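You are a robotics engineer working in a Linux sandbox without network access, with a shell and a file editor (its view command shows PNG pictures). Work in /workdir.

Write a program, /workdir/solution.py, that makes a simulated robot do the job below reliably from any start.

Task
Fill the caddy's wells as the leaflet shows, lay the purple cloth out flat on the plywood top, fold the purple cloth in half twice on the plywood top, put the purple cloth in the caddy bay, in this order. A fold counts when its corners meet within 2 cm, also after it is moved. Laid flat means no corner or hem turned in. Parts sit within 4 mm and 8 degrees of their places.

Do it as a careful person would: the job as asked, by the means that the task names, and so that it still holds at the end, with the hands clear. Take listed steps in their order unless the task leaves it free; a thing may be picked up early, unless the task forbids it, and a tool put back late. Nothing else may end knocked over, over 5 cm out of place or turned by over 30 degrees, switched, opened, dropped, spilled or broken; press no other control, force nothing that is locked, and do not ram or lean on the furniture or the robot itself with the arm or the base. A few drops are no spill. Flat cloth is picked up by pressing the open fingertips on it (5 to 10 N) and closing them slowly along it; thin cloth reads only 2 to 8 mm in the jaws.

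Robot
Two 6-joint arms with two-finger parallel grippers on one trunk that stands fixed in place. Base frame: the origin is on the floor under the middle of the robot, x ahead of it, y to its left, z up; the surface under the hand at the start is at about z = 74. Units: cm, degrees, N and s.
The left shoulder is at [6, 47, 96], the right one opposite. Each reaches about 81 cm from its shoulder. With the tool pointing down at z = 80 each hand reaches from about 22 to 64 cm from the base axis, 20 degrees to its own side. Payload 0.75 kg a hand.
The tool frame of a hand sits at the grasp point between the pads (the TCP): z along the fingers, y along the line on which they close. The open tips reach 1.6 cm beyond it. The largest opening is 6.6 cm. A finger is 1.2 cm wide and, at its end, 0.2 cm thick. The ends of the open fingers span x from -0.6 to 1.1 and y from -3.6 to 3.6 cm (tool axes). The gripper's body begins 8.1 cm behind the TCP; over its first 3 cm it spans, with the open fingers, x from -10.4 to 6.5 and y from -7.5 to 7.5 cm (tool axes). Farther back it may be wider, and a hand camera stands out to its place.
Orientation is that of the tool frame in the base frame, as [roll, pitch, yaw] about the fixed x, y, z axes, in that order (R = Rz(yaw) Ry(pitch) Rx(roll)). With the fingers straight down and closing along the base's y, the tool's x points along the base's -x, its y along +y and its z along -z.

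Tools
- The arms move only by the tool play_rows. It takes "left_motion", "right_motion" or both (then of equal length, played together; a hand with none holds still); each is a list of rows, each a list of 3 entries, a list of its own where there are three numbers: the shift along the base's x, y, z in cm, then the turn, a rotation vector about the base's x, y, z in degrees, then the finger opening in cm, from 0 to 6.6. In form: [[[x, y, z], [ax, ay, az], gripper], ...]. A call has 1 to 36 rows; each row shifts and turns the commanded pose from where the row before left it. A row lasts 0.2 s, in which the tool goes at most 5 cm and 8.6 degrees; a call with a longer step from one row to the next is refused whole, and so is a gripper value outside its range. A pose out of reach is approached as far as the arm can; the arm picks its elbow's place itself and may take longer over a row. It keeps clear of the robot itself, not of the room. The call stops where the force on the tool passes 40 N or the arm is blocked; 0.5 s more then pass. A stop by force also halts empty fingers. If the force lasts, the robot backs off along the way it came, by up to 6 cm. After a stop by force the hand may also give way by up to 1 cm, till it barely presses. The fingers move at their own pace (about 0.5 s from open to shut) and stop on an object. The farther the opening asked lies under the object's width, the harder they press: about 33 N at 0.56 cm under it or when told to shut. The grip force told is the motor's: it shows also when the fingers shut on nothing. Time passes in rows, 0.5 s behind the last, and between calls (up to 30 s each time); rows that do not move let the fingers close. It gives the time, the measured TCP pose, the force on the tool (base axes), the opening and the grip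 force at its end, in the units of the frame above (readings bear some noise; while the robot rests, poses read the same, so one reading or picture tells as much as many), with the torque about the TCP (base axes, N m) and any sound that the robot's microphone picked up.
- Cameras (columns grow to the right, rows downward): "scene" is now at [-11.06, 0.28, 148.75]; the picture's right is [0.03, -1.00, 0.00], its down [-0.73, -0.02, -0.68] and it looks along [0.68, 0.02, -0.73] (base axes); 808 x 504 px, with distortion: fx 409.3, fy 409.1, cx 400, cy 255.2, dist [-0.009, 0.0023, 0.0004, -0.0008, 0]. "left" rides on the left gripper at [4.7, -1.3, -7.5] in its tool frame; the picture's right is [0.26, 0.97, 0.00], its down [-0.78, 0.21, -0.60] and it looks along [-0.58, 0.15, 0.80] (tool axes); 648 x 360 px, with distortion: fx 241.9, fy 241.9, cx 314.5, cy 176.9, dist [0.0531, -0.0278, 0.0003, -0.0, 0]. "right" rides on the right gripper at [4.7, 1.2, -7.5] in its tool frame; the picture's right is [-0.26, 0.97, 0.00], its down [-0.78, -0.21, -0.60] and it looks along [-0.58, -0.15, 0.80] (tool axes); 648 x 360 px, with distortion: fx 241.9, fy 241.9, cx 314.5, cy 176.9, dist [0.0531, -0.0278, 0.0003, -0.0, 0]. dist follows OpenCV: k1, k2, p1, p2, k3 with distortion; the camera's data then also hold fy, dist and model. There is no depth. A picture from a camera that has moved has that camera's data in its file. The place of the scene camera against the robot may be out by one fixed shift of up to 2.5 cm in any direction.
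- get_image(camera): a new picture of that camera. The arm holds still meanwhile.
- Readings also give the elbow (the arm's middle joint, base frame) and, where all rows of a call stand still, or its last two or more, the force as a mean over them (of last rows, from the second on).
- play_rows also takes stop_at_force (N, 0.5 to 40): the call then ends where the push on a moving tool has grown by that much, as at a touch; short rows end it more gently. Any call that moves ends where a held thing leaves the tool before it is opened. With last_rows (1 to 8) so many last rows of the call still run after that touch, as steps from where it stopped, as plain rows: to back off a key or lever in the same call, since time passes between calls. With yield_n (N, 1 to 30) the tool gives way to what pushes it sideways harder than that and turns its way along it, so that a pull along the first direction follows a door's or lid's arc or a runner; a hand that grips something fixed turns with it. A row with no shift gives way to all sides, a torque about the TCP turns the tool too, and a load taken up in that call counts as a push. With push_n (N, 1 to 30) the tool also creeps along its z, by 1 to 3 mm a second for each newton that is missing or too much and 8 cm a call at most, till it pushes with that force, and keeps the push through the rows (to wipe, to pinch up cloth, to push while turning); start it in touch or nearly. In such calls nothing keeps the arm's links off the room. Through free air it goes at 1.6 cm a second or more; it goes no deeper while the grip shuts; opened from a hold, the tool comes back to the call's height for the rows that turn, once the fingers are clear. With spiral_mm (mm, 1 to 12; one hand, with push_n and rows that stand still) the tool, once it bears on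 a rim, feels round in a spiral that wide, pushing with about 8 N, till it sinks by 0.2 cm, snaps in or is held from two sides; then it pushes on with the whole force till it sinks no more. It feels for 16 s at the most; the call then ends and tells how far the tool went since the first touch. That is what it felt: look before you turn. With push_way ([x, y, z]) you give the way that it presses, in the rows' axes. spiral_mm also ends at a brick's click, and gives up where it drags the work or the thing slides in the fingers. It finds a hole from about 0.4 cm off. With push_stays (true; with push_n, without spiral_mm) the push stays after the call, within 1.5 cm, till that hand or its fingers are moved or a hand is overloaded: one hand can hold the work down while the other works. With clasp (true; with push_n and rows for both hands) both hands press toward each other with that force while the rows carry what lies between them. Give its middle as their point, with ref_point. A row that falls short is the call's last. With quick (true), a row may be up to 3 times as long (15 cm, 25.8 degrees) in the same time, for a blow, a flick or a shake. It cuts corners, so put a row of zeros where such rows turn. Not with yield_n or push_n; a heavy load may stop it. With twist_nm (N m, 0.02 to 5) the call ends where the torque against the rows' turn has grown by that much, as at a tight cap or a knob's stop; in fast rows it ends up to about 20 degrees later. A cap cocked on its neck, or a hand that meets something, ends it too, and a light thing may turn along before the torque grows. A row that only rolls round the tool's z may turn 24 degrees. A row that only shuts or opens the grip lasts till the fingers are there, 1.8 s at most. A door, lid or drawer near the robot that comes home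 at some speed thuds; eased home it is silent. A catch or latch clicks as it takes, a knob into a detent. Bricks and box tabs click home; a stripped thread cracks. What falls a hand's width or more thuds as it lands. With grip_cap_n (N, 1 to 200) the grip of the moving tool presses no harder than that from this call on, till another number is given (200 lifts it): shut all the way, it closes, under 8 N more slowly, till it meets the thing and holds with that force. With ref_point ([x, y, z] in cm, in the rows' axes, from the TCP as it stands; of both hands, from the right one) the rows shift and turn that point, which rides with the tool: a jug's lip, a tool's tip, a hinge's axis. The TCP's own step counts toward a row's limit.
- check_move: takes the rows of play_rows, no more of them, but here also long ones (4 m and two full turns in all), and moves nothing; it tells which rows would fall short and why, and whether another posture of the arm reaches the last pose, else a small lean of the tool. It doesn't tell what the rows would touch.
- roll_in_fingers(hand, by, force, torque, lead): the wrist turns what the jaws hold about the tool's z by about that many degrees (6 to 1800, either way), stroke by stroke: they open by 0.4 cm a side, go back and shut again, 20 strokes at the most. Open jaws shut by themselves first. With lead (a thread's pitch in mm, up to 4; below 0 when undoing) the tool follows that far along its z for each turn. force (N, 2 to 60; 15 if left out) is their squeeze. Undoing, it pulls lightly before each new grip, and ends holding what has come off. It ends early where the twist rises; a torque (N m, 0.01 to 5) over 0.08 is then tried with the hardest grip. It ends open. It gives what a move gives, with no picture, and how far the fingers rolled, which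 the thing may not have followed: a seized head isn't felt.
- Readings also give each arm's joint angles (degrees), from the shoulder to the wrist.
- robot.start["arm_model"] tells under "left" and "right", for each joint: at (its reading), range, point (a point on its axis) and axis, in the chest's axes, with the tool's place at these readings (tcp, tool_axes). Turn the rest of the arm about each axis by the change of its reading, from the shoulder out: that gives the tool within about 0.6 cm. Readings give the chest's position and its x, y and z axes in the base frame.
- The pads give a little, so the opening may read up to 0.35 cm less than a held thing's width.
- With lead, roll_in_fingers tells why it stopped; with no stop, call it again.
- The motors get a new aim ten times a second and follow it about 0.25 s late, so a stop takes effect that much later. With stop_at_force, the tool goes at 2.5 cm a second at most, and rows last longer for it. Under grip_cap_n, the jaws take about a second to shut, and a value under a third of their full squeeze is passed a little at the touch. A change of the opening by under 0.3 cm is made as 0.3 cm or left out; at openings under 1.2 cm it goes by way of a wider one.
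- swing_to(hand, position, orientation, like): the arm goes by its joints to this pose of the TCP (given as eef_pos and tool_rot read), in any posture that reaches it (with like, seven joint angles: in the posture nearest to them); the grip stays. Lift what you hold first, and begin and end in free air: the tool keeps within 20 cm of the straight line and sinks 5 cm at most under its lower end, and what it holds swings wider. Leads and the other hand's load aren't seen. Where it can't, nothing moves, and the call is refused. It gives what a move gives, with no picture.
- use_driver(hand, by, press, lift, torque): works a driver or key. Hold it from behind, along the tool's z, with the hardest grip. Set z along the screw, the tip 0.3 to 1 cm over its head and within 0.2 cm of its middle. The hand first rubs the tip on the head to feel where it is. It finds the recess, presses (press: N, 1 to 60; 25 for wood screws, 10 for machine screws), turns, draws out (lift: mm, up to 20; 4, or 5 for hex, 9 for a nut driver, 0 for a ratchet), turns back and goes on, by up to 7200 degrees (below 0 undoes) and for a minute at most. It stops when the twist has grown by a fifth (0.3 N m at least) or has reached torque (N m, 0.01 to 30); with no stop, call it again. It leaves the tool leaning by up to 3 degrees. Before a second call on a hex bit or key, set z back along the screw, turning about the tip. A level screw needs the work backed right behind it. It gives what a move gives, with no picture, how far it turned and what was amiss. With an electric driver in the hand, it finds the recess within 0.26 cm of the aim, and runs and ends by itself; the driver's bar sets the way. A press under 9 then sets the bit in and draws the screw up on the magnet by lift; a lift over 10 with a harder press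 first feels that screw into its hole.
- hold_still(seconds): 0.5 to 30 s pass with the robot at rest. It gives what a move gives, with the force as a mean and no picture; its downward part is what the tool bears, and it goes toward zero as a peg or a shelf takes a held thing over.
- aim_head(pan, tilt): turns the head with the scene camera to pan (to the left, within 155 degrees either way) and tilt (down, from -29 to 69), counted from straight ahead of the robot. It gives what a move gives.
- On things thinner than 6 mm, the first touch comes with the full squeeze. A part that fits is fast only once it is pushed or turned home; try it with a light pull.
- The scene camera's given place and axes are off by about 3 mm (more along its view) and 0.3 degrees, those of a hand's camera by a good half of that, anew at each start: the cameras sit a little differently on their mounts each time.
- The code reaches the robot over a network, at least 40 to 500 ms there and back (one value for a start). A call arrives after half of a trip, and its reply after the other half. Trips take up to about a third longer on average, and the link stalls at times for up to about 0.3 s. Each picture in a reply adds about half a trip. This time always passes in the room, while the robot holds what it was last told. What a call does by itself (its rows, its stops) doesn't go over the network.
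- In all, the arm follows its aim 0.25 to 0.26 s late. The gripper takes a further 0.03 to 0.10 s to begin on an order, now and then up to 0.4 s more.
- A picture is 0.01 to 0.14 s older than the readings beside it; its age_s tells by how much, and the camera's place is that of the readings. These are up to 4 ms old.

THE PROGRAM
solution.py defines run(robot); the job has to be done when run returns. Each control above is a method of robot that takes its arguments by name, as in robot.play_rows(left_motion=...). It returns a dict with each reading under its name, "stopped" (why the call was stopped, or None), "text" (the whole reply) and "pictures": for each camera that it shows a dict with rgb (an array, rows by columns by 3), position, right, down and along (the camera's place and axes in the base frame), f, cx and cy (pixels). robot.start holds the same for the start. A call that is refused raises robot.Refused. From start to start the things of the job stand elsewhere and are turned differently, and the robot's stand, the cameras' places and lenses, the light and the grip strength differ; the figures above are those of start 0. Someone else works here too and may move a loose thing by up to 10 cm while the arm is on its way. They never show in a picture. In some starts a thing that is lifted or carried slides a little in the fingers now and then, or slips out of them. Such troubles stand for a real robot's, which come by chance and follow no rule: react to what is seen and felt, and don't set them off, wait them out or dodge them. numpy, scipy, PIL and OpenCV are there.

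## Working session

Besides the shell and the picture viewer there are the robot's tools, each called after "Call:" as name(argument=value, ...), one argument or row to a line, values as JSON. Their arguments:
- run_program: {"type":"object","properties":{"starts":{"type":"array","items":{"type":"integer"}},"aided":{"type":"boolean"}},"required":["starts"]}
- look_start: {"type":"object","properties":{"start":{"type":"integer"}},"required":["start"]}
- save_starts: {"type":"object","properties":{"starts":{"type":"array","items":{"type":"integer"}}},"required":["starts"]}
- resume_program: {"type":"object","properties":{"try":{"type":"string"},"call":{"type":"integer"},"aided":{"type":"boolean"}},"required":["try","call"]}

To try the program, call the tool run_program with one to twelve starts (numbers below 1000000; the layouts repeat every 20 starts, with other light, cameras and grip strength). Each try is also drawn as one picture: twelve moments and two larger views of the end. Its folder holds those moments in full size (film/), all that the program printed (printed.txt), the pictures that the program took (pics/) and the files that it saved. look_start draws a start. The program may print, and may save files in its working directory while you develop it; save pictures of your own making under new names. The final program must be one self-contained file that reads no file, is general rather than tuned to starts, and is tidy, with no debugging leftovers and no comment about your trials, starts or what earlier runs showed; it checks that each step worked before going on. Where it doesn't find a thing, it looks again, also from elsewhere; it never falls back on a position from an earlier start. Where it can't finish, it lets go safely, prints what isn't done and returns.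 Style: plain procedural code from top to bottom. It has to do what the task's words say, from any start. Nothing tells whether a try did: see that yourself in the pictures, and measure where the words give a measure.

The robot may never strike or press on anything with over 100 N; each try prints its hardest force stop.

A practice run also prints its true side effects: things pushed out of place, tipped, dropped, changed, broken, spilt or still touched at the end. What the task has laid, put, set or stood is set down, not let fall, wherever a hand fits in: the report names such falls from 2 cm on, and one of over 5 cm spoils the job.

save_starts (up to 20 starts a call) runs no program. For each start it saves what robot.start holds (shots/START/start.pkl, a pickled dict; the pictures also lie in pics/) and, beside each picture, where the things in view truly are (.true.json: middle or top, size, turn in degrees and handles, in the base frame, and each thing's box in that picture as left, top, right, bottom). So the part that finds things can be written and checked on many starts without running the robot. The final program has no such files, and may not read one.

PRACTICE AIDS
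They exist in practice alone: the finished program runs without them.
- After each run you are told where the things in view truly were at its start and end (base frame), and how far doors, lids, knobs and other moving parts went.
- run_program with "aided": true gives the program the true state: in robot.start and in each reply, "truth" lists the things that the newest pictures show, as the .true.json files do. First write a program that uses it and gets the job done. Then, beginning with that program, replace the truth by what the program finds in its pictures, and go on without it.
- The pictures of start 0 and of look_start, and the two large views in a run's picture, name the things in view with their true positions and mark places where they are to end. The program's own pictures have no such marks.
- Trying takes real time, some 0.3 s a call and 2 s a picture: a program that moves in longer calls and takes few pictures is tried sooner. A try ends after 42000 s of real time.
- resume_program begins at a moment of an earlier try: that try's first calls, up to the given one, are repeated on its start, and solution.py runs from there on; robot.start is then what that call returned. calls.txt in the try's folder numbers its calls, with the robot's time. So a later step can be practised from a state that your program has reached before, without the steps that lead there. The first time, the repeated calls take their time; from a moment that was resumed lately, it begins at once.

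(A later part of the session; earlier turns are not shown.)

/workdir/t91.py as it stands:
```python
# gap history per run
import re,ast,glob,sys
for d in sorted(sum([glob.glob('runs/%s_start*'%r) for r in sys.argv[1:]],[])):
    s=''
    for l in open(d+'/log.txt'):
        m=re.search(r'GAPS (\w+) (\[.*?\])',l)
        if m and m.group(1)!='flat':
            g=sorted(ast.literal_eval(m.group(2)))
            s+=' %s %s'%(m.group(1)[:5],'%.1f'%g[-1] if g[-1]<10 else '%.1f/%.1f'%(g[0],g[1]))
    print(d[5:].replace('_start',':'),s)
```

```bash
cd /workdir && ls runs | tail -30 && grep -E "SEE|FAULT|CREASES|tuck|SURVEY|place|lack" runs/058_start175/log.txt | cut -c1-170 | head -120
```

```text
045_start159
045_start160
045_start161
045_start162
045_start163
046_start140
047_start155
048_start155
049_start140
050_start155
051_start155
052_start155
053_start155
054_start155
055_start155
056_start155
057_start155
058_start165
058_start168
058_start169
058_start171
058_start172
058_start174
058_start175
058_start177
058_start178
058_start180
058_start181
058_start183
059_start140
[39 68 81] SEE 0.2 24.81 0 open 0.19 top 79.3 [[32.4, 14.3, 74.1], [35.9, 5.2, 74.1], [31.2, 14.8, 76.4], [47.2, 22.6, 74.1]] sides [17.0, 9.7, 10.9, 17.9]
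[49 97 180] SEE 0.43 33.56 0 open 0.44 top 78.1 [[53.1, 50.0, 78.1], [57.8, 35.9, 74.1], [41.3, 52.2, 74.1], [30.4, 49.5, 74.4]] sides [23.0, 15.4, 23.2, 11.2]
[53 104 185] SEE 0.43 33.56 0 open 0.44 top 78.1 [[53.1, 50.0, 78.1], [57.8, 35.9, 74.1], [41.3, 52.2, 74.1], [30.4, 49.5, 74.4]] sides [23.0, 15.4, 23.2, 11.2]
[62 130 248] SEE 0.45 41.23 0 open 0.42 top 78.6 [[66.0, 46.0, 78.6], [49.3, 49.3, 74.6], [30.2, 45.3, 74.1], [40.8, 41.4, 74.8]] sides [25.9, 17.5, 19.5, 11.3]
[62 130 249] lack 67.73 15.19 (array([51.3608672 , 47.57798842]), np.float64(-41.0))
[68 147 287] SEE 0.42 37.72 0 open 0.43 top 77.9 [[56.1, 8.1, 77.9], [37.5, 7.7, 74.7], [20.0, 1.3, 74.1], [31.1, -1.7, 74.8]] sides [27.0, 18.9, 18.6, 11.5]
[68 147 287] lack 87.07 16.6 (array([40.72016344,  5.34707569]), np.float64(-38.0))
[74 163 318] SEE 0.63 38.37 1 open 0.62 top 78.0 [[62.9, 32.7, 78.0], [47.9, 36.8, 74.1], [37.9, 59.5, 74.1], [42.3, 49.1, 75.2]] sides [26.5, 16.0, 24.8, 11.3]
[74 163 318] lack 39.39 14.98 (array([54.74285111, 47.19619152]), np.float64(8.0))
[80 179 350] SEE 0.61 38.07 0 open 0.62 top 78.0 [[54.9, 4.5, 78.0], [38.9, 1.2, 74.1], [19.9, 16.2, 74.1], [28.7, 9.0, 75.2]] sides [26.7, 16.8, 24.2, 11.4]
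[80 179 350] lack 54.48 15.88 (array([40.69974836, 12.37576713]), np.float64(33.0))
[86 196 379] SEE 0.65 40.71 1 open 0.63 top 78.0 [[78.7, 41.6, 78.0], [62.1, 37.2, 74.2], [43.5, 52.3, 74.1], [52.6, 45.6, 75.1]] sides [26.6, 17.6, 24.0, 11.3]
[86 196 379] lack 37.22 14.71 (array([64.51072553, 49.85905109]), np.float64(37.0))
[92 213 407] SEE 0.63 40.4 2 open 0.62 top 78.0 [[58.2, 4.9, 78.0], [42.2, 1.0, 74.1], [22.6, 15.1, 74.1], [31.7, 8.1, 75.2]] sides [26.8, 16.9, 24.1, 11.5]
[92 213 407] lack 42.96 15.27 (array([43.60074679, 11.82873685]), np.float64(35.0))
[98 229 437] SEE 0.65 41.01 3 open 0.63 top 78.0 [[80.7, 38.3, 78.0], [63.9, 34.7, 74.3], [46.0, 50.6, 74.1], [54.7, 43.6, 75.1]] sides [26.7, 17.6, 23.9, 11.2]
[107 249 494] SEE 0.34 38.28 0 open 0.34 top 78.0 [[63.9, 49.6, 74.7], [54.6, 42.5, 76.7], [26.6, 46.3, 75.3], [49.7, 43.1, 74.1]] sides [15.6, 11.9, 28.3, 23.4]
[107 249 494] lack 92.2 22.93 (array([46.26118706, 51.08273204]), np.float64(-40.0))
[113 265 530] SEE 0.36 37.32 0 open 0.38 top 76.4 [[57.5, 18.0, 74.5], [49.0, 2.9, 75.8], [21.8, 8.5, 74.1], [44.1, 3.4, 74.1]] sides [19.8, 17.4, 27.8, 22.9]
[113 265 530] lack 60.81 24.8 (array([42.41149747, 15.96548881]), np.float64(-20.0))
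[119 281 562] SEE 0.38 37.16 0 open 0.4 top 76.1 [[58.7, 48.6, 74.4], [45.4, 38.0, 75.7], [19.5, 48.3, 74.3], [40.7, 40.0, 74.1]] sides [20.0, 17.1, 27.9, 22.8]
[119 281 562] lack 80.29 22.19 (array([43.67768659, 51.87665413]), np.float64(-31.0))
[125 296 591] SEE 0.37 38.66 1 open 0.4 top 76.5 [[59.9, 16.1, 74.4], [45.0, 6.9, 75.1], [22.5, 23.8, 74.3], [40.9, 9.7, 74.1]] sides [20.1, 17.5, 28.2, 23.2]
[125 296 591] lack 62.01 24.15 (array([45.21947636, 21.48688297]), np.float64(43.0))
[131 311 620] SEE 0.4 40.3 2 open 0.41 top 76.1 [[69.1, 47.9, 74.4], [54.2, 39.3, 75.2], [30.4, 53.8, 74.1], [50.0, 42.1, 74.1]] sides [20.0, 17.2, 27.9, 22.8]
[140 338 700] SEE 0.54 33.28 0 open 0.51 top 76.7 [[48.0, 42.8, 75.0], [62.8, 47.2, 75.0], [44.9, 43.7, 74.1], [40.1, 49.4, 74.1]] sides [10.3, 15.4, 18.3, 7.5]
[149 363 763] SEE 0.49 35.49 0 open 0.49 top 77.0 [[49.1, 44.4, 74.9], [61.6, 43.9, 75.4], [45.6, 49.1, 74.1], [30.6, 42.6, 74.1]] sides [18.6, 12.5, 16.9, 16.3]
[158 390 807] SEE 0.57 36.93 0 open 0.54 top 77.2 [[45.4, 44.0, 74.2], [67.2, 44.2, 74.1], [42.6, 46.1, 74.2], [35.0, 49.2, 74.1]] sides [11.6, 21.8, 24.7, 8.2]
[158 390 807] lack 87.33 15.82 (array([50.73809059, 47.30268955]), np.float64(31.0))
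[164 406 825] SEE 0.69 35.1 0 open 0.69 top 76.9 [[41.4, 26.6, 74.1], [55.6, 5.7, 74.1], [31.6, 7.3, 74.1], [26.7, 12.5, 74.1]] sides [20.4, 25.3, 24.1, 7.1]
[164 406 825] lack 66.57 11.74 (array([39.55969038,  8.40101044]), np.float64(26.0))
[170 421 845] SEE 0.7 36.2 0 open 0.71 top 77.1 [[68.4, 57.8, 74.4], [70.1, 30.3, 74.1], [44.6, 34.5, 74.2], [50.8, 50.1, 74.1]] sides [19.2, 27.6, 25.8, 16.8]
[170 421 845] lack 36.8 7.45 (array([57.20839061, 42.41726488]), np.float64(3.0))
[176 436 865] SEE 0.71 37.28 0 open 0.71 top 76.4 [[50.2, 36.4, 74.1], [51.7, 11.0, 74.1], [23.8, 12.8, 74.3], [30.8, 29.0, 74.1]] sides [20.8, 25.4, 28.0, 17.6]
[176 436 865] lack 36.15 7.69 (array([41.19863263, 25.49232793]), np.float64(-2.0))
[182 448 879] SEE 0.83 39.69 1 open 0.83 top 76.0 [[47.5, 57.0, 74.1], [55.8, 30.7, 74.1], [30.4, 23.3, 75.3], [31.3, 46.4, 74.1]] sides [19.4, 27.6, 26.5, 23.1]
[182 448 879] lack 19.72 7.05 (array([39.58843152, 40.33876293]), np.float64(14.0))
[188 464 897] SEE 0.85 39.8 0 open 0.85 top 75.9 [[47.2, 39.0, 74.1], [66.4, 20.2, 74.1], [48.3, 0.6, 75.2], [36.8, 21.8, 74.1]] sides [20.1, 26.9, 26.7, 24.1]
[188 464 897] lack 34.86 6.41 (array([50.40816301, 21.88912477]), np.float64(41.0))
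[194 478 915] SEE 0.84 38.79 1 open 0.85 top 75.8 [[51.4, 54.7, 74.2], [75.9, 43.6, 74.1], [64.8, 20.3, 75.1], [46.9, 35.3, 74.1]] sides [19.9, 26.9, 25.8, 23.4]
[194 478 915] lack 24.53 6.82 (array([58.09497891, 38.3295783 ]), np.float64(-29.0))
[194 478 915] tuck -164.58 [44.58, 35.32] 6.82 goal [45.0, 56.1]
[200 494 934] SEE 0.84 0 -1 open 0.85 top 75.7 [[55.3, 42.8, 74.1], [64.4, 17.5, 74.1], [40.1, 7.5, 74.4], [39.3, 31.3, 74.1]] sides [19.7, 26.9, 26.3, 23.8]
[200 494 934] tuck 155.34 [35.87, 31.89] 7.28 goal [45.0, 56.1]
[206 506 949] SEE 0.86 0 -1 open 0.87 top 75.7 [[60.8, 55.0, 74.1], [57.9, 27.5, 74.1], [31.9, 30.7, 74.5], [41.6, 52.4, 74.1]] sides [19.4, 27.7, 26.2, 23.8]
[206 506 949] tuck 166.14 [35.45, 45.74] 4.38 goal [45.0, 56.1]
[212 522 968] SEE 0.83 0 -1 open 0.84 top 76.2 [[62.6, 28.6, 74.5], [44.6, 7.9, 74.1], [25.4, 23.3, 74.5], [45.0, 37.9, 74.1]] sides [19.9, 27.4, 24.6, 24.4]
[212 522 968] tuck 134.94 [35.97, 34.32] 4.98 goal [45.0, 56.1]
[218 535 982] SEE 0.87 0 -1 open 0.88 top 75.7 [[71.1, 32.8, 74.1], [46.8, 20.2, 74.1], [34.9, 43.8, 74.5], [58.9, 48.5, 74.1]] sides [19.9, 27.4, 26.4, 24.5]
[218 535 982] tuck 110.72 [48.94, 49.51] 3.77 goal [45.0, 56.1]
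[224 546 994] SEE 0.86 0 -1 open 0.86 top 75.5 [[62.7, 33.0, 74.1], [36.3, 28.7, 74.1], [30.7, 54.7, 74.5], [55.3, 51.2, 74.2]] sides [19.6, 26.7, 26.6, 24.8]
[224 546 994] tuck 93.92 [45.88, 56.23] 3.91 goal [45.0, 56.1]
[238 573 1028] SEE 0.87 39.1 2 open 0.87 top 75.2 [[61.2, 26.3, 74.4], [34.1, 23.5, 74.1], [31.8, 49.0, 74.5], [60.2, 49.5, 74.1]] sides [23.2, 27.2, 25.6, 28.4]
[238 573 1028] lack 33.71 3.73 (array([46.85712434, 34.6752712 ]), np.float64(1.0))
[238 573 1028] tuck -88.03 [47.17, 22.8] 3.69 goal [45.0, 56.1]
[244 589 1044] SEE 0.85 0 -1 open 0.87 top 75.5 [[54.3, 8.2, 74.1], [31.5, 21.4, 74.1], [42.4, 44.4, 74.5], [66.7, 28.5, 74.1]] sides [23.8, 26.3, 25.5, 29.0]
[244 589 1044] tuck -123.66 [40.84, 14.67] 4.43 goal [45.0, 56.1]
[250 602 1060] SEE 0.86 0 -1 open 0.87 top 75.4 [[51.3, 22.8, 74.1], [43.4, 48.4, 74.1], [67.8, 57.6, 74.4], [74.4, 29.1, 74.1]] sides [23.9, 26.8, 26.1, 29.3]
[250 602 1060] tuck -165.43 [46.12, 37.07] 4.24 goal [45.0, 56.1]
[256 618 1079] SEE 0.84 0 -1 open 0.85 top 75.6 [[27.0, 7.7, 74.8], [29.7, 34.5, 74.1], [54.8, 32.3, 74.4], [48.8, 4.2, 74.1]] sides [22.1, 26.9, 25.2, 28.7]
[256 618 1079] tuck 169.7 [26.69, 22.92] 4.6 goal [45.0, 56.1]
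[262 631 1098] SEE 0.87 0 -1 open 0.89 top 75.4 [[27.5, 36.5, 74.4], [44.8, 56.5, 74.1], [65.0, 40.3, 74.5], [44.1, 20.0, 74.1]] sides [23.4, 26.4, 25.9, 29.1]
[262 631 1099] tuck 134.54 [36.22, 49.1] 4.14 goal [45.0, 56.1]
[268 645 1113] SEE 0.85 0 -1 open 0.87 top 75.4 [[29.6, 38.7, 74.1], [52.5, 52.6, 74.1], [66.7, 30.6, 74.5], [42.0, 18.4, 74.1]] sides [23.8, 26.8, 26.2, 27.6]
[268 645 1113] tuck 116.54 [41.94, 48.44] 3.83 goal [45.0, 56.1]
[274 656 1128] SEE 0.86 0 -1 open 0.87 top 75.4 [[30.5, 52.7, 74.1], [56.7, 55.6, 74.1], [61.1, 30.1, 74.6], [32.5, 29.3, 74.1]] sides [23.5, 26.4, 25.9, 28.6]
[274 656 1128] tuck 91.87 [45.55, 56.68] 3.9 goal [45.0, 56.1]
[288 684 1170] SEE 0.97 41.56 3 open 0.97 top 75.4 [[31.5, 52.2, 74.1], [58.8, 51.3, 74.1], [60.7, 22.5, 74.5], [31.3, 22.7, 74.1]] sides [29.5, 27.3, 28.9, 29.4]
[292 690 1174] FAULT 0 -316.0 [0, 1, 0, 0] [0.0, 0.0, 0.0, 0.0]
[292 690 1174] tuck -316.0 [61.24, 51.95] 0.0 goal [45.0, 56.1]
[298 705 1189] SEE 0.97 0 -1 open 0.98 top 75.4 [[26.3, 30.9, 74.1], [50.1, 45.5, 74.1], [67.0, 22.3, 74.6], [42.0, 6.6, 74.1]] sides [28.9, 27.9, 28.7, 29.5]
[298 705 1189] tuck -282.0 [51.32, 47.07] 0.0 goal [45.0, 56.1]
[304 716 1204] SEE 0.97 0 -1 open 0.99 top 75.4 [[24.3, 35.4, 74.3], [45.8, 52.5, 74.1], [65.8, 33.8, 74.6], [43.9, 13.9, 74.1]] sides [29.1, 27.5, 27.4, 29.6]
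[304 716 1204] tuck -272.0 [46.0, 55.64] 0.0 goal [45.0, 56.1]
[325 752 1260] UNSEEN
[364 820 1345] SEE 0.98 42.0 0 open 1.0 top 75.1 [[25.2, 35.9, 74.1], [46.3, 55.1, 74.1], [66.9, 34.5, 74.6], [45.1, 14.2, 74.1]] sides [29.4, 28.5, 29.1, 29.8]
[366 823 1347] FAULT 0 88.0 [0, 1, 0, 0] [30.0, 0.0, 0.0, 0.0]
[366 823 1347] tuck 88.0 [47.02, 56.17] 0.0 goal [45.0, 56.1]
[387 859 1404] UNSEEN
[433 937 1499] SEE 0.98 41.73 0 open 1.0 top 75.0 [[26.3, 36.0, 74.1], [47.6, 55.2, 74.1], [68.0, 33.9, 74.6], [45.9, 14.0, 74.1]] sides [29.5, 28.7, 29.5, 29.7]
[439 948 1506] FAULT None 87.0 [1, 1, 1, 1] [30.0, 0.0, 0.0, 0.0]
[439 948 1506] lack 0.0 0.0 (array([47.36258278, 35.1002651 ]), np.float64(42.0))
[439 948 1506] place [9.04, 19.85] 42.0 238.67 5.31 9
[445 962 1522] SEE 0.93 41.05 0 open 0.99 top 75.0 [[18.8, 29.0, 74.1], [46.8, 35.1, 74.1], [53.7, 6.4, 74.6], [25.0, 0.3, 74.1]] sides [29.4, 28.7, 29.5, 29.3]
[447 965 1525] FAULT None 57.0 [1, 1, 1, 1] [30.0, 0.0, 0.0, 0.0]
[447 965 1525] lack 0.0 0.0 (array([36.26676857, 17.89332884]), np.float64(12.0))
[447 965 1525] place [-2.05, 2.65] 12.0 16.19 5.31 11
[451 977 1532] SURVEY [110.53, 108.22, 95.8, 88.64] [29.98, 29.73]
[451 977 1532] CREASES [30.0, 4.22, 0.0, 0.0] [22.22, 34.22, 30.0, 2.53]
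[451 977 1532] tuck -303.0 [47.65, 35.42] 0.0 goal [53.1, 0.47]
[457 991 1548] SEE 0.98 0 -1 open 1.0 top 74.9 [[38.5, 39.3, 74.2], [65.6, 28.7, 74.1], [55.2, 1.1, 74.6], [27.9, 11.7, 74.1]] sides [29.6, 29.1, 29.5, 29.3]
[457 991 1548] tuck -336.0 [66.09, 28.87] 0.0 goal [53.1, 0.47]
[463 1003 1564] SEE 0.9 0 -1 open 0.9 top 76.9 [[56.9, 54.3, 74.3], [69.4, 28.4, 74.1], [48.9, 13.5, 74.6], [33.0, 38.0, 74.1]] sides [28.9, 28.8, 25.3, 29.2]
[463 1003 1564] tuck -372.0 [73.96, 29.74] 0.0 goal [53.1, 0.47]
[469 1020 1582] SEE 0.94 0 -1 open 0.94 top 75.8 [[52.9, 32.2, 74.3], [55.0, 4.6, 74.1], [25.9, 0.5, 74.5], [24.1, 29.2, 74.1]] sides [29.0, 27.7, 29.4, 28.8]
[469 1020 1582] tuck -400.0 [55.72, 2.93] 0.0 goal [53.1, 0.47]
[471 1022 1584] SEE 0.94 41.71 0 open 0.94 top 75.8 [[52.9, 32.2, 74.3], [55.0, 4.6, 74.1], [25.9, 0.5, 74.5], [24.1, 29.2, 74.1]] sides [29.0, 27.7, 29.4, 28.8]
[477 1032 1590] FAULT None -40.0 [0, 1, 1, 1] [30.0, 4.22, 0.0, 0.0]
[477 1032 1590] lack 2.75 2.1 (array([39.71492655, 16.3655643 ]), np.float64(5.0))
[477 1032 1590] tuck -78.32 [42.56, 2.06] 1.95 goal [45.0, 56.1]
[483 1045 1605] SEE 0.94 0 -1 open 0.95 top 75.4 [[43.7, 57.5, 74.1], [61.3, 35.3, 74.1], [39.8, 16.0, 74.5], [21.7, 38.4, 74.1]] sides [29.1, 28.3, 28.9, 28.8]
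[483 1045 1605] tuck -45.24 [52.4, 26.47] 1.18 goal [45.0, 56.1]
[489 1060 1621] SEE 0.89 0 -1 open 0.89 top 76.2 [[40.2, 48.9, 74.1], [63.2, 37.6, 74.1], [55.7, 10.2, 74.5], [29.1, 21.6, 74.1]] sides [29.5, 25.6, 28.4, 28.9]
[489 1060 1621] tuck -12.42 [60.84, 26.33] 3.76 goal [45.0, 56.1]
[495 1073 1637] SEE 0.98 0 -1 open 1.0 top 74.9 [[34.2, 50.4, 74.1], [62.8, 49.9, 74.1], [63.0, 20.4, 74.6], [33.6, 20.9, 74.1]] sides [29.5, 28.6, 29.5, 29.4]
[495 1073 1637] tuck 36.24 [64.76, 47.41] 0.94 goal [45.0, 56.1]
[501 1088 1654] SEE 0.98 0 -1 open 1.0 top 75.1 [[27.7, 27.8, 74.1], [52.6, 42.8, 74.1], [68.1, 17.7, 74.6], [42.5, 3.0, 74.1]] sides [28.9, 29.1, 29.5, 29.5]
[501 1088 1654] tuck -150.86 [36.03, 16.29] 0.88 goal [45.0, 56.1]
[507 1101 1668] SEE 0.99 0 -1 open 1.0 top 74.9 [[38.1, 40.0, 74.1], [66.9, 43.2, 74.1], [70.5, 13.9, 74.6], [41.3, 10.8, 74.1]] sides [29.4, 29.0, 29.5, 29.4]
[509 1103 1670] SEE 0.99 41.54 1 open 1.0 top 74.9 [[38.1, 40.0, 74.1], [66.9, 43.2, 74.1], [70.5, 13.9, 74.6], [41.3, 10.8, 74.1]] sides [29.4, 29.0, 29.5, 29.4]
[515 1113 1677] FAULT None 52.0 [1, 1, 1, 0] [30.0, 4.22, 0.0, 0.0]
[515 1113 1677] lack 0.0 0.0 (array([54.53652678, 27.18793705]), np.float64(7.0))
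[515 1113 1677] place [16.22, 11.94] 7.0 227.23 5.31 11
[521 1126 1693] SEE 0.99 41.69 0 open 1.0 top 74.9 [[23.1, 28.8, 74.1], [51.9, 31.2, 74.1], [54.8, 1.8, 74.6], [25.4, -0.5, 74.1]] sides [29.4, 28.9, 29.5, 29.5]
[525 1133 1697] FAULT None 50.0 [1, 1, 1, 0] [30.0, 4.22, 0.0, 0.0]
[525 1133 1697] lack 0.0 0.0 (array([38.99798957, 15.43213207]), np.float64(5.0))
[525 1133 1697] place [0.68, 0.19] 5.0 7.45 5.31 13
[529 1147 1705] SURVEY [109.89, 101.48, 99.19, 87.2] [30.07, 29.87]
[529 1147 1705] CREASES [30.0, 4.22, 0.0, 0.0] [22.22, 34.22, 30.0, 2.53]
[529 1147 1706] tuck -310.0 [52.43, 31.44] 0.0 goal [53.1, 0.47]
```

```bash
cd /workdir && cat t106.py && python3 t106.py 041 044 045 058 2>&1 | cut -c1-220
```

```text
# t106.py batch... : per run the pinched corners, the dressings, and each corner's curl at the hang
import re,ast,glob,sys,numpy as np
for b in sys.argv[1:]:
  for d in sorted(glob.glob('runs/%s_start*'%b)):
    L=open(d+'/log.txt').read().split('\n')
    ev=[];c=None;flat=None;hang={};laid={};surv=None
    for i,l in enumerate(L):
        if '] SEE' in l and 'open' in l: c=np.array(ast.literal_eval(re.search(r'(\[\[.*\]\])',l)[1]))
        m=re.search(r'gathered \[\(\[(.*?)\], ([\d.]+),',l)
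        if m and 'lay [' in L[i+1]:
            p=np.array(ast.literal_eval(m[1]));dd=np.linalg.norm(c[:,:2]-p[:2],axis=1);k=dd.argmin()
            ev.append('%s%.0f/%.1f'%('abcd'[k],dd[k],float(m[2])) if dd[k]<7 else '-')
        m=re.search(r'corner \[.*short ([\d.]+) view (-?[\d.]+)',l)
        if m and abs(float(m[2]))>150:
            t=re.search(r'true (\w) off ([\d.]+) high (-?[\d.]+)',L[i+1])
            if t: ev.append('<%s in%.1f off%.1f z%.1f>'%(t[1],float(m[1]),float(t[2]),float(t[3])))
        if 'shoved' in l and 'tuck' in L[i-1]: ev.append('HEM')
        if 'SURVEY' in l: surv=re.search(r'SURVEY (\[.*?\])',l)[1]
        if 'GAPS flat' in l: flat=np.array(ast.literal_eval(re.search(r'(\[\[.*\]\])',l)[1]));hang={};laid={}
        for tag,D in(('hang 1',hang),('laid 1',laid)):
            if 'FLAPS '+tag in l:
                for n,v in re.findall(r' ([A-D])(\[[^\]]*\])',l): D[n]=(np.array(ast.literal_eval(v)),'left' in l)
        if 'GAPS fold1' in l and len(hang)==4 and len(laid)==4:
            mid=flat.mean(0);out=[]
            for k,n in enumerate('ABCD'):
                o=[x for x in 'ABCD' if x!=n and hang[x][1]==hang[n][1]][0]
                dh=hang[n][0]-hang[o][0];dl=laid[n][0]-laid[o][0];sg=1 if hang[n][1] else -1
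                short=(-dl[0]-dl[1]*sg)/2**.5;hs=(dh[2]-dh[1]*sg)/2**.5
                if hs>0.7 or short>1.1: out.append('%s %s%s h%.1f l%.1f%s'%(n,'n' if flat[k,0]<mid[0] else 'f','L' if hang[n][1] else 'R',hs,short,'**' if short>1.5 else ''))
            print(d[10+4:],' '.join(ev),'=>',' | '.join(out), surv and [round(x) for x in ast.literal_eval(surv)] or '');break
101 d5/0.8 b3/0.5 d7/0.4 b5/0.4 d3/0.2 HEM => B fL h0.8 l0.4 
103 d1/0.8 b3/1.1 d1/0.8 a1/0.3 c2/0.9 b1/0.2 b2/0.4 d2/0.2 <A in0.5 off0.7 z1.2> <A in0.3 off0.7 z1.3> <B in2.3 off4.6 z1.7> <A in0.2 off1.9 z1.6> =>  
107 d3/0.2 c3/0.2 a6/0.8 c3/0.2 b3/0.2 d3/0.2 => B nR h1.5 l1.0 
109 d3/0.2 =>  
113 d3/0.2 b3/0.2 => D fR h0.8 l-0.4 
115 d2/0.4 b4/0.2 d2/0.3 HEM => B fR h1.1 l0.5 | D nL h2.3 l2.2** 
116 d5/0.3 b2/0.2 HEM =>  
119 d2/0.8 HEM =>  
140 d3/0.2 <B in1.4 off2.2 z0.0> => B nL h1.4 l1.9** 
141 d6/0.8 b3/0.3 d2/0.2 <D in0.8 off1.8 z0.9> => D nL h1.3 l0.7 
142 d1/0.8 b2/0.3 <C in0.2 off0.8 z1.0> a3/0.3 => D fR h1.4 l0.4 
143 d2/0.9 b3/0.4 <B in0.6 off1.2 z0.0> => B fL h0.8 l0.0 
144 d3/0.3 =>  
145 d3/0.3 b3/0.2 HEM <D in0.1 off1.0 z0.9> => B nR h0.8 l1.6** 
146 d4/0.4 b2/0.3 =>  
147 d4/0.9 => D fR h0.8 l0.1 
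148 d3/1.1 b2/0.2 HEM <B in0.1 off1.6 z1.7> =>  
149 d3/0.2 => D fR h0.8 l0.1 
150 d2/0.3 => D fR h0.8 l-0.1 
152 d3/0.8 b3/0.2 HEM =>  [109, 95, 103, 110]
153 d6/0.8 b3/0.2 HEM =>  [101, 93, 98, 98]
154 d3/0.7 b3/0.1 d5/0.8 c3/0.3 <D in1.3 off1.8 z0.0> HEM HEM => D fR h4.0 l2.3** [101, 105, 99, 126]
155 d2/0.4 a5/0.9 c3/0.2 <D in3.0 off6.4 z0.0> => D fL h2.1 l1.9** [106, 104, 100, 115]
156 d4/0.9 b3/1.1 d3/0.2 d2/0.2 HEM => D nL h0.8 l0.6 [98, 98, 88, 93]
157 d4/0.8 a3/0.3 - b1/0.8 d5/0.9 - c3/0.2 - c3/0.2 HEM <B in1.3 off2.1 z0.0> => B fL h1.9 l0.0 [114, 101, 94, 92]
158 d3/0.3 => B nR h1.3 l2.5** [104, 98, 93, 87]
159 d2/0.8 a3/0.2 =>  [112, 90, 86, 97]
160 d3/0.2 - a3/0.2 c7/0.9 d2/0.2 a3/0.2 <B in1.1 off1.1 z0.0> => B fR h0.8 l0.6 | D nL h0.8 l0.2 [100, 99, 87, 120]
161 d5/0.9 b2/0.1 a2/0.2 =>  [112, 105, 100, 106]
162 d1/0.8 b3/0.9 <D in0.3 off1.9 z1.6> =>  [93, 98, 99, 92]
163 d1/0.7 b3/0.8 a1/0.2 HEM => D fR h1.1 l-0.1 [90, 89, 93, 96]
165 d3/0.8 b3/0.4 d3/0.8 b2/0.3 d2/0.3 b3/0.3 a6/0.3 c3/0.3 a3/0.3 <C in0.1 off1.5 z1.6> <C in0.3 off1.3 z1.5> <A in0.1 off1.4 z1.1> <C in0.1 off1.9 z1.8> => D fR h1.0 l0.2 [93, 105, 108, 107]
168 d3/0.4 b2/0.2 <A in0.1 off1.2 z1.3> => D fR h1.0 l-0.1 [94, 95, 107, 99]
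169 d3/0.9 <C in0.7 off0.9 z0.4> <C in0.3 off0.8 z0.0> <C in0.7 off0.1 z-0.6> =>  [97, 90, 98, 97]
171 d2/0.6 b2/0.8 d3/0.2 c4/0.3 d3/0.7 b2/0.2 <B in2.0 off4.0 z0.0> => B fR h1.1 l1.2 [100, 98, 101, 116]
172 d2/0.2 - c3/0.2 HEM <D in0.8 off2.1 z1.0> <D in0.4 off1.6 z1.0> <D in0.4 off1.5 z0.9> <D in0.4 off1.7 z1.1> => D fR h0.8 l0.6 [87, 109, 101, 112]
174 d3/0.9 b3/0.6 d3/0.2 => A fR h1.8 l0.4 [92, 106, 92, 99]
177 d4/0.2 a3/0.2 =>  [97, 66, 96, 109]
178 d3/0.3 b2/0.3 d3/0.3 => B fL h0.8 l0.6 [104, 107, 100, 103]
180 d3/0.2 a2/0.3 d7/0.3 a5/0.2 c5/0.8 a2/0.2 <B in0.4 off0.8 z0.0> => B fL h0.8 l0.3 [98, 95, 105, 112]
183 d2/0.7 b3/0.2 HEM => D nR h1.3 l0.7 [104, 108, 97, 97]
```

```bash
cd /workdir && python3 t91.py 058 2>&1 | cut -c1-260; cat t110.py; python3 t110.py 041 044 045 058 | cut -c1-220
```

```text
058:165  surve 28.3/28.9 fold1 0.6/0.8 shove 0.6/1.1 fold2 2.0 turne 1.9 turne 1.7 shove 1.7 bay 1.3 end 1.3
058:168  surve 28.8/29.2 fold1 0.8/0.9 shove 0.8/0.9 fold2 1.8 turne 2.9 turne 2.8 shove 2.8 shove 2.8 bay 3.0 end 3.0
058:169  surve 28.0/28.6 surve 29.1/29.1 fold1 0.5/0.6 shove 0.4/1.2 fold2 1.9 turne 1.8 turne 1.9 shove 1.9 bay 1.7 end 1.7
058:171  surve 28.9/29.1 surve 28.7/28.8 fold1 0.7/1.2 shove 0.6/1.2 fold2 2.3 turne 2.5 turne 2.4 shove 2.6 shove 2.7 bay 2.4 end 2.4
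058:172  surve 28.8/28.8 surve 28.2/28.6 fold1 0.7/1.3 shove 1.0/1.3 fold2 1.0 turne 1.0 turne 1.1 shove 1.2 bay 1.7 end 1.7
058:174  surve 29.2/29.4 fold1 0.9/1.3 shove 0.8/1.3 fold2 1.5 turne 1.4 turne 1.4 shove 1.5 bay 1.8 end 1.8
058:175  surve 28.7/29.3 surve 28.9/29.4 end 28.5/29.3
058:177  surve 29.2/29.3 fold1 0.7/1.1 shove 0.6/1.3 fold2 1.7 turne 1.6 turne 1.6 shove 1.6 bay 1.4 end 1.4
058:178  surve 28.9/29.1 fold1 0.8/1.5 shove 0.7/1.5 shove 0.7/1.4 fold2 2.1 turne 2.0 turne 2.0 shove 2.0 bay 2.2 end 2.2
058:180  surve 28.4/28.6 surve 29.0/29.5 fold1 0.6/0.8 shove 0.7/0.7 fold2 1.3 turne 1.1 turne 1.0 shove 1.3 bay 1.3 end 1.3
058:181  surve 28.8/29.1 surve 28.3/29.1 surve 28.5/29.2 end 28.7/29.0
058:183  surve 29.2/29.2 fold1 0.7/0.7 shove 0.7/0.7 fold2 1.6 turne 1.5 turne 1.5 shove 1.5 shove 1.5 bay 0.8 end 0.8
# decomposition of the second fold's error along the strip
import re,ast,glob,sys,numpy as np
from t71 import arr
rows=[]
for d in sorted(sum([glob.glob('runs/%s_start*'%r) for r in sys.argv[1:]],[])):
    L=open(d+'/log.txt').read().split('\n');st={};pos={}
    for l in L:
        if 'GAPS flat' in l:
            c=arr(l);m=c.mean(0);pos={('F' if c[i,0]>m[0] else 'N')+('L' if c[i,1]>m[1] else 'R'):i for i in range(4)};st={}
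        elif 'GAPS fold2' in l and 'f2' not in st: st['f2']=arr(l)
        elif 'f2' not in st:
            m=re.search(r'FLAPS (open|shut|arc 2|laid 2) left tip (\[.*?\]) hold ([\d.]+) A(\[.*?\]) B(\[.*?\]) C(\[.*?\]) D(\[.*?\])',l)
            if m: st[m[1]]=np.array([ast.literal_eval(m[k]) for k in (4,5,6,7)]); st[m[1]+'tip']=np.array(ast.literal_eval(m[2])); st[m[1]+'h']=float(m[3])
            m=re.search(r'overhang (-?[\d.]+)',l)
            if m: st['over']=float(m[1])
            m=re.search(r'DRIFT (\[.*?\])',l)
            if m: st['drift']=ast.literal_eval(m[1])
    if all(k in st for k in ('shut','laid 2','f2')) and len(pos)==4:
        o=[pos[p] for p in ('NR','FR','FL','NL')]
        s,a,f=st['shut'][o],st['laid 2'][o],st['f2'][o]
        low=f[:2].mean(0)
        r=[st['over'],s[2,1],s[3,1],s[0,1],s[1,1],a[0,1],a[1,1],a[2,1],a[3,1],-(f[2,1]-low[1]),-(f[3,1]-low[1]),f[2,2]-74.1,f[3,2]-74.1,f[2,0]-low[0],f[3,0]-low[0]]
        rows.append(r)
        print(d[14:],'over %.1f depth %.1f %.1f right %.1f %.1f | laid: lower %.1f %.1f upper %.1f %.1f | f2 y %.1f %.1f z %.1f %.1f x %.1f %.1f'%tuple(r),'hold',st['shuth'],st['laid 2h'],'drift',st['drift'], 'z %.1f'%(st['laid 2tip'][2]-74))
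print(np.mean(rows,0).round(2));print(np.std(rows,0).round(2))
101 over 1.9 depth 0.2 0.9 right -28.5 -28.8 | laid: lower -0.9 -1.2 upper 1.0 -1.3 | f2 y -2.2 -0.4 z 0.3 0.3 x -1.3 0.0 hold 0.23 0.23 drift [0.0, -0.0] z 1.6
103 over 1.8 depth 1.3 1.3 right -28.1 -27.5 | laid: lower -0.9 -0.6 upper -2.2 -0.9 | f2 y 1.3 0.5 z 0.0 0.8 x 0.4 -0.2 hold 0.32 0.26 drift [-0.01, -0.04] z 1.6
107 over 2.1 depth 1.8 2.1 right -27.0 -27.6 | laid: lower -0.6 -1.2 upper -2.1 -2.3 | f2 y 1.2 1.3 z 0.5 0.5 x -0.1 -0.9 hold 0.24 0.24 drift [-0.13, 0.1] z 1.7
109 over 2.0 depth 2.1 1.9 right -27.9 -27.5 | laid: lower -1.3 -1.0 upper -1.7 -1.6 | f2 y 0.7 0.4 z 0.3 0.5 x 0.6 -0.2 hold 0.25 0.25 drift [0.03, -0.03] z 1.6
113 over 2.0 depth 1.3 1.3 right -28.6 -28.6 | laid: lower -1.6 -1.6 upper -2.0 -1.6 | f2 y 0.4 0.1 z 0.2 0.6 x 0.1 -0.3 hold 0.25 0.25 drift [0.02, -0.01] z 1.7
115 over 1.9 depth 0.4 -1.0 right -29.1 -28.8 | laid: lower -1.0 -0.8 upper -1.1 0.4 | f2 y 0.2 -1.4 z 0.6 0.6 x 0.5 -0.9 hold 0.22 0.22 drift [0.05, 0.03] z 1.6
116 over 1.7 depth 1.2 1.1 right -28.4 -28.3 | laid: lower -0.9 -0.8 upper -1.5 -1.1 | f2 y 0.7 0.5 z 0.2 0.4 x 0.2 -0.2 hold 0.24 0.24 drift [0.0, -0.01] z 1.6
119 over 1.6 depth 1.6 1.8 right -27.9 -28.0 | laid: lower -0.2 -0.4 upper -1.5 -1.4 | f2 y 1.3 1.4 z 0.0 0.2 x -0.2 -0.6 hold 0.23 0.23 drift [-0.0, -0.02] z 1.7
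140 over 2.4 depth 1.8 0.2 right -28.0 -27.9 | laid: lower -1.7 -1.6 upper -2.0 -0.5 | f2 y 0.4 -1.4 z 0.5 0.5 x -0.4 -1.5 hold 0.24 0.22 drift [0.01, 0.0] z 1.6
141 over 2.0 depth 1.4 1.7 right -27.9 -28.2 | laid: lower -0.9 -1.3 upper -2.0 -1.3 | f2 y 0.9 0.6 z 0.0 0.7 x -0.0 -0.4 hold 0.24 0.22 drift [0.2, -0.02] z 1.8
142 over 2.0 depth 1.6 1.2 right -28.4 -27.6 | laid: lower -1.3 -0.6 upper -1.9 -1.2 | f2 y 0.9 0.2 z 0.8 0.9 x 0.1 -0.3 hold 0.22 0.19 drift [0.07, 0.02] z 1.6
143 over 1.9 depth 1.1 1.2 right -28.4 -28.3 | laid: lower -0.9 -0.7 upper -1.0 -1.3 | f2 y 0.9 1.0 z 0.5 0.6 x 0.3 0.0 hold 0.27 0.27 drift [0.09, 0.01] z 1.8
144 over 1.8 depth 1.9 2.3 right -27.4 -27.9 | laid: lower -0.5 -1.0 upper -2.1 -2.1 | f2 y 1.4 1.2 z 0.3 0.5 x 0.1 -0.3 hold 0.24 0.24 drift [-0.02, -0.05] z 1.6
145 over 1.6 depth 1.2 1.1 right -28.6 -28.1 | laid: lower -1.2 -0.8 upper -1.8 -0.8 | f2 y 1.0 0.6 z 0.1 1.0 x 0.4 0.1 hold 0.32 0.29 drift [0.0, -0.01] z 1.6
146 over 2.1 depth 1.6 1.5 right -28.0 -28.1 | laid: lower -1.1 -1.1 upper -1.1 -0.9 | f2 y 0.4 -0.1 z 0.8 0.8 x 0.1 -0.5 hold 0.25 0.25 drift [0.01, -0.03] z 1.5
147 over 1.7 depth 1.1 1.1 right -28.2 -28.0 | laid: lower -0.3 -0.4 upper -1.5 -1.0 | f2 y 1.5 1.5 z 0.1 0.4 x 0.3 -0.5 hold 0.23 0.26 drift [-0.03, 0.03] z 1.7
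148 over 1.9 depth 1.2 1.4 right -28.3 -28.4 | laid: lower -1.1 -1.2 upper -1.9 -1.7 | f2 y 0.8 0.6 z 0.2 0.5 x 0.8 0.5 hold 0.26 0.26 drift [0.12, -0.05] z 1.6
149 over 2.0 depth 1.9 1.6 right -28.0 -27.6 | laid: lower -1.5 -1.1 upper -1.7 -1.2 | f2 y 0.7 0.2 z 0.2 0.5 x 0.0 -0.5 hold 0.26 0.26 drift [-0.0, 0.0] z 1.7
150 over 1.9 depth -0.2 0.2 right -29.5 -29.5 | laid: lower -0.4 -0.6 upper -1.3 -1.2 | f2 y 0.6 0.7 z 0.1 0.9 x -0.1 -1.0 hold 0.24 0.24 drift [0.03, 0.0] z 1.6
152 over 1.8 depth 1.3 1.9 right -27.7 -28.1 | laid: lower -0.7 -1.3 upper -1.2 -1.5 | f2 y 0.7 0.8 z 0.7 0.7 x 0.3 -0.1 hold 0.24 0.24 drift [-0.0, 0.04] z 1.6
153 over 2.1 depth 1.6 1.5 right -28.3 -28.1 | laid: lower -1.6 -1.5 upper -2.0 -2.0 | f2 y 0.8 0.5 z 0.4 0.5 x 0.0 -0.4 hold 0.27 0.27 drift [0.01, -0.01] z 1.6
154 over 1.9 depth 1.2 1.6 right -27.9 -27.7 | laid: lower -1.3 -1.6 upper -1.5 -1.4 | f2 y 0.1 -0.1 z 0.4 0.8 x 0.9 0.4 hold 0.22 0.22 drift [0.01, 0.01] z 1.5
155 over 1.7 depth 0.4 2.2 right -27.5 -27.6 | laid: lower -0.5 -0.7 upper 0.4 -0.2 | f2 y -0.6 1.2 z 1.3 2.1 x -1.3 -0.2 hold 0.34 0.28 drift [0.0, 0.0] z 1.5
156 over 1.8 depth 1.9 1.8 right -28.0 -27.7 | laid: lower -0.9 -0.8 upper -1.4 -1.2 | f2 y 0.9 0.6 z 0.3 0.5 x 0.0 -0.6 hold 0.23 0.22 drift [0.0, 0.0] z 1.7
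157 over 1.7 depth 0.8 1.0 right -28.8 -28.7 | laid: lower -1.7 -1.7 upper -0.1 -0.6 | f2 y -1.2 -0.3 z 2.3 3.1 x -0.9 -0.2 hold 0.31 0.29 drift [0.04, 0.03] z 1.5
158 over 1.8 depth 1.6 2.0 right -26.4 -28.0 | laid: lower 0.6 -1.0 upper -1.8 -1.9 | f2 y 1.8 1.9 z 0.4 0.6 x 0.9 0.4 hold 0.26 0.24 drift [0.01, -0.0] z 1.5
159 over 1.7 depth 1.0 1.1 right -28.1 -28.1 | laid: lower -0.6 -0.8 upper -1.1 -0.7 | f2 y 0.5 0.2 z 0.6 1.3 x 0.5 0.1 hold 0.24 0.21 drift [0.01, -0.05] z 1.6
160 over 1.9 depth 1.3 1.1 right -28.5 -28.0 | laid: lower -1.3 -0.8 upper -1.2 -0.8 | f2 y 0.2 -0.1 z 0.6 1.5 x -0.2 -0.8 hold 0.28 0.3 drift [-0.0, 0.0] z 1.3
161 over 1.7 depth 1.3 1.5 right -28.1 -28.2 | laid: lower -0.6 -0.5 upper -1.3 -1.4 | f2 y 0.8 0.9 z 0.3 0.6 x 0.0 -0.4 hold 0.26 0.26 drift [0.05, -0.02] z 1.6
162 over 2.0 depth 1.3 1.8 right -27.9 -28.0 | laid: lower -1.2 -1.3 upper -1.8 -1.6 | f2 y 0.6 0.6 z 0.1 0.4 x -0.6 -0.9 hold 0.25 0.25 drift [0.02, 0.0] z 1.6
163 over 1.8 depth 0.8 0.7 right -29.1 -29.0 | laid: lower -0.6 -0.6 upper -1.8 -1.0 | f2 y 1.2 0.5 z 0.4 1.0 x 0.4 0.2 hold 0.23 0.23 drift [-0.0, -0.01] z 1.6
165 over 2.0 depth 1.2 1.2 right -28.2 -27.7 | laid: lower -0.7 -0.3 upper -1.9 -1.6 | f2 y 1.2 1.1 z 0.0 0.6 x -0.2 -1.4 hold 0.3 0.29 drift [-0.04, -0.01] z 1.7
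168 over 2.3 depth 0.2 0.6 right -28.3 -27.7 | laid: lower -2.4 -2.3 upper -1.8 0.2 | f2 y -0.6 -1.2 z 0.0 0.9 x 0.8 0.4 hold 0.23 0.22 drift [-0.03, -0.02] z 1.7
169 over 1.8 depth 1.7 2.0 right -27.7 -27.7 | laid: lower -0.8 -0.8 upper -1.8 -1.5 | f2 y 0.9 0.9 z 0.3 1.7 x 0.6 -0.1 hold 0.25 0.25 drift [-0.05, -0.0] z 1.6
171 over 2.2 depth 1.8 1.5 right -27.8 -27.0 | laid: lower -1.0 -0.4 upper -1.3 -1.0 | f2 y 0.8 0.4 z 2.1 2.3 x 0.5 0.0 hold 0.23 0.21 drift [0.04, -0.01] z 1.7
172 over 2.1 depth 1.4 1.2 right -28.3 -27.7 | laid: lower -1.7 -1.2 upper -2.0 -1.6 | f2 y 0.5 -0.0 z 0.7 0.9 x 0.1 -0.4 hold 0.23 0.23 drift [0.0, -0.01] z 1.5
174 over 1.9 depth 1.1 1.7 right -27.9 -28.4 | laid: lower -1.6 -2.1 upper -1.6 -1.7 | f2 y -0.2 -0.1 z 0.3 0.5 x 0.9 0.6 hold 0.22 0.22 drift [0.01, -0.0] z 1.6
177 over 2.1 depth 1.7 2.4 right -27.4 -27.9 | laid: lower -1.0 -1.6 upper -1.8 -1.3 | f2 y 0.7 0.7 z 0.3 1.4 x 0.5 -0.2 hold 0.23 0.23 drift [0.07, -0.02] z 1.4
178 over 2.0 depth 1.2 2.1 right -27.4 -27.8 | laid: lower -0.9 -1.2 upper -0.2 -1.7 | f2 y -1.0 0.4 z 0.3 0.3 x -1.6 -0.4 hold 0.26 0.24 drift [0.02, 0.02] z 1.6
180 over 1.8 depth 1.1 1.8 right -27.9 -28.4 | laid: lower -1.2 -1.6 upper -1.1 -1.7 | f2 y 0.1 0.2 z 0.8 1.0 x -0.3 -0.4 hold 0.25 0.25 drift [0.02, -0.01] z 1.6
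183 over 2.1 depth 2.1 2.3 right -27.3 -27.5 | laid: lower -0.9 -1.2 upper -1.7 -1.4 | f2 y 1.4 0.9 z 0.3 0.5 x 0.0 -0.2 hold 0.25 0.25 drift [0.0, 0.01] z 1.5
[  1.92   1.28   1.41 -28.07 -28.04  -1.    -1.06  -1.45  -1.23   0.55
   0.43   0.45   0.84   0.07  -0.3 ]
[0.17 0.52 0.65 0.56 0.47 0.51 0.46 0.67 0.55 0.78 0.71 0.48 0.58 0.57
 0.46]
```

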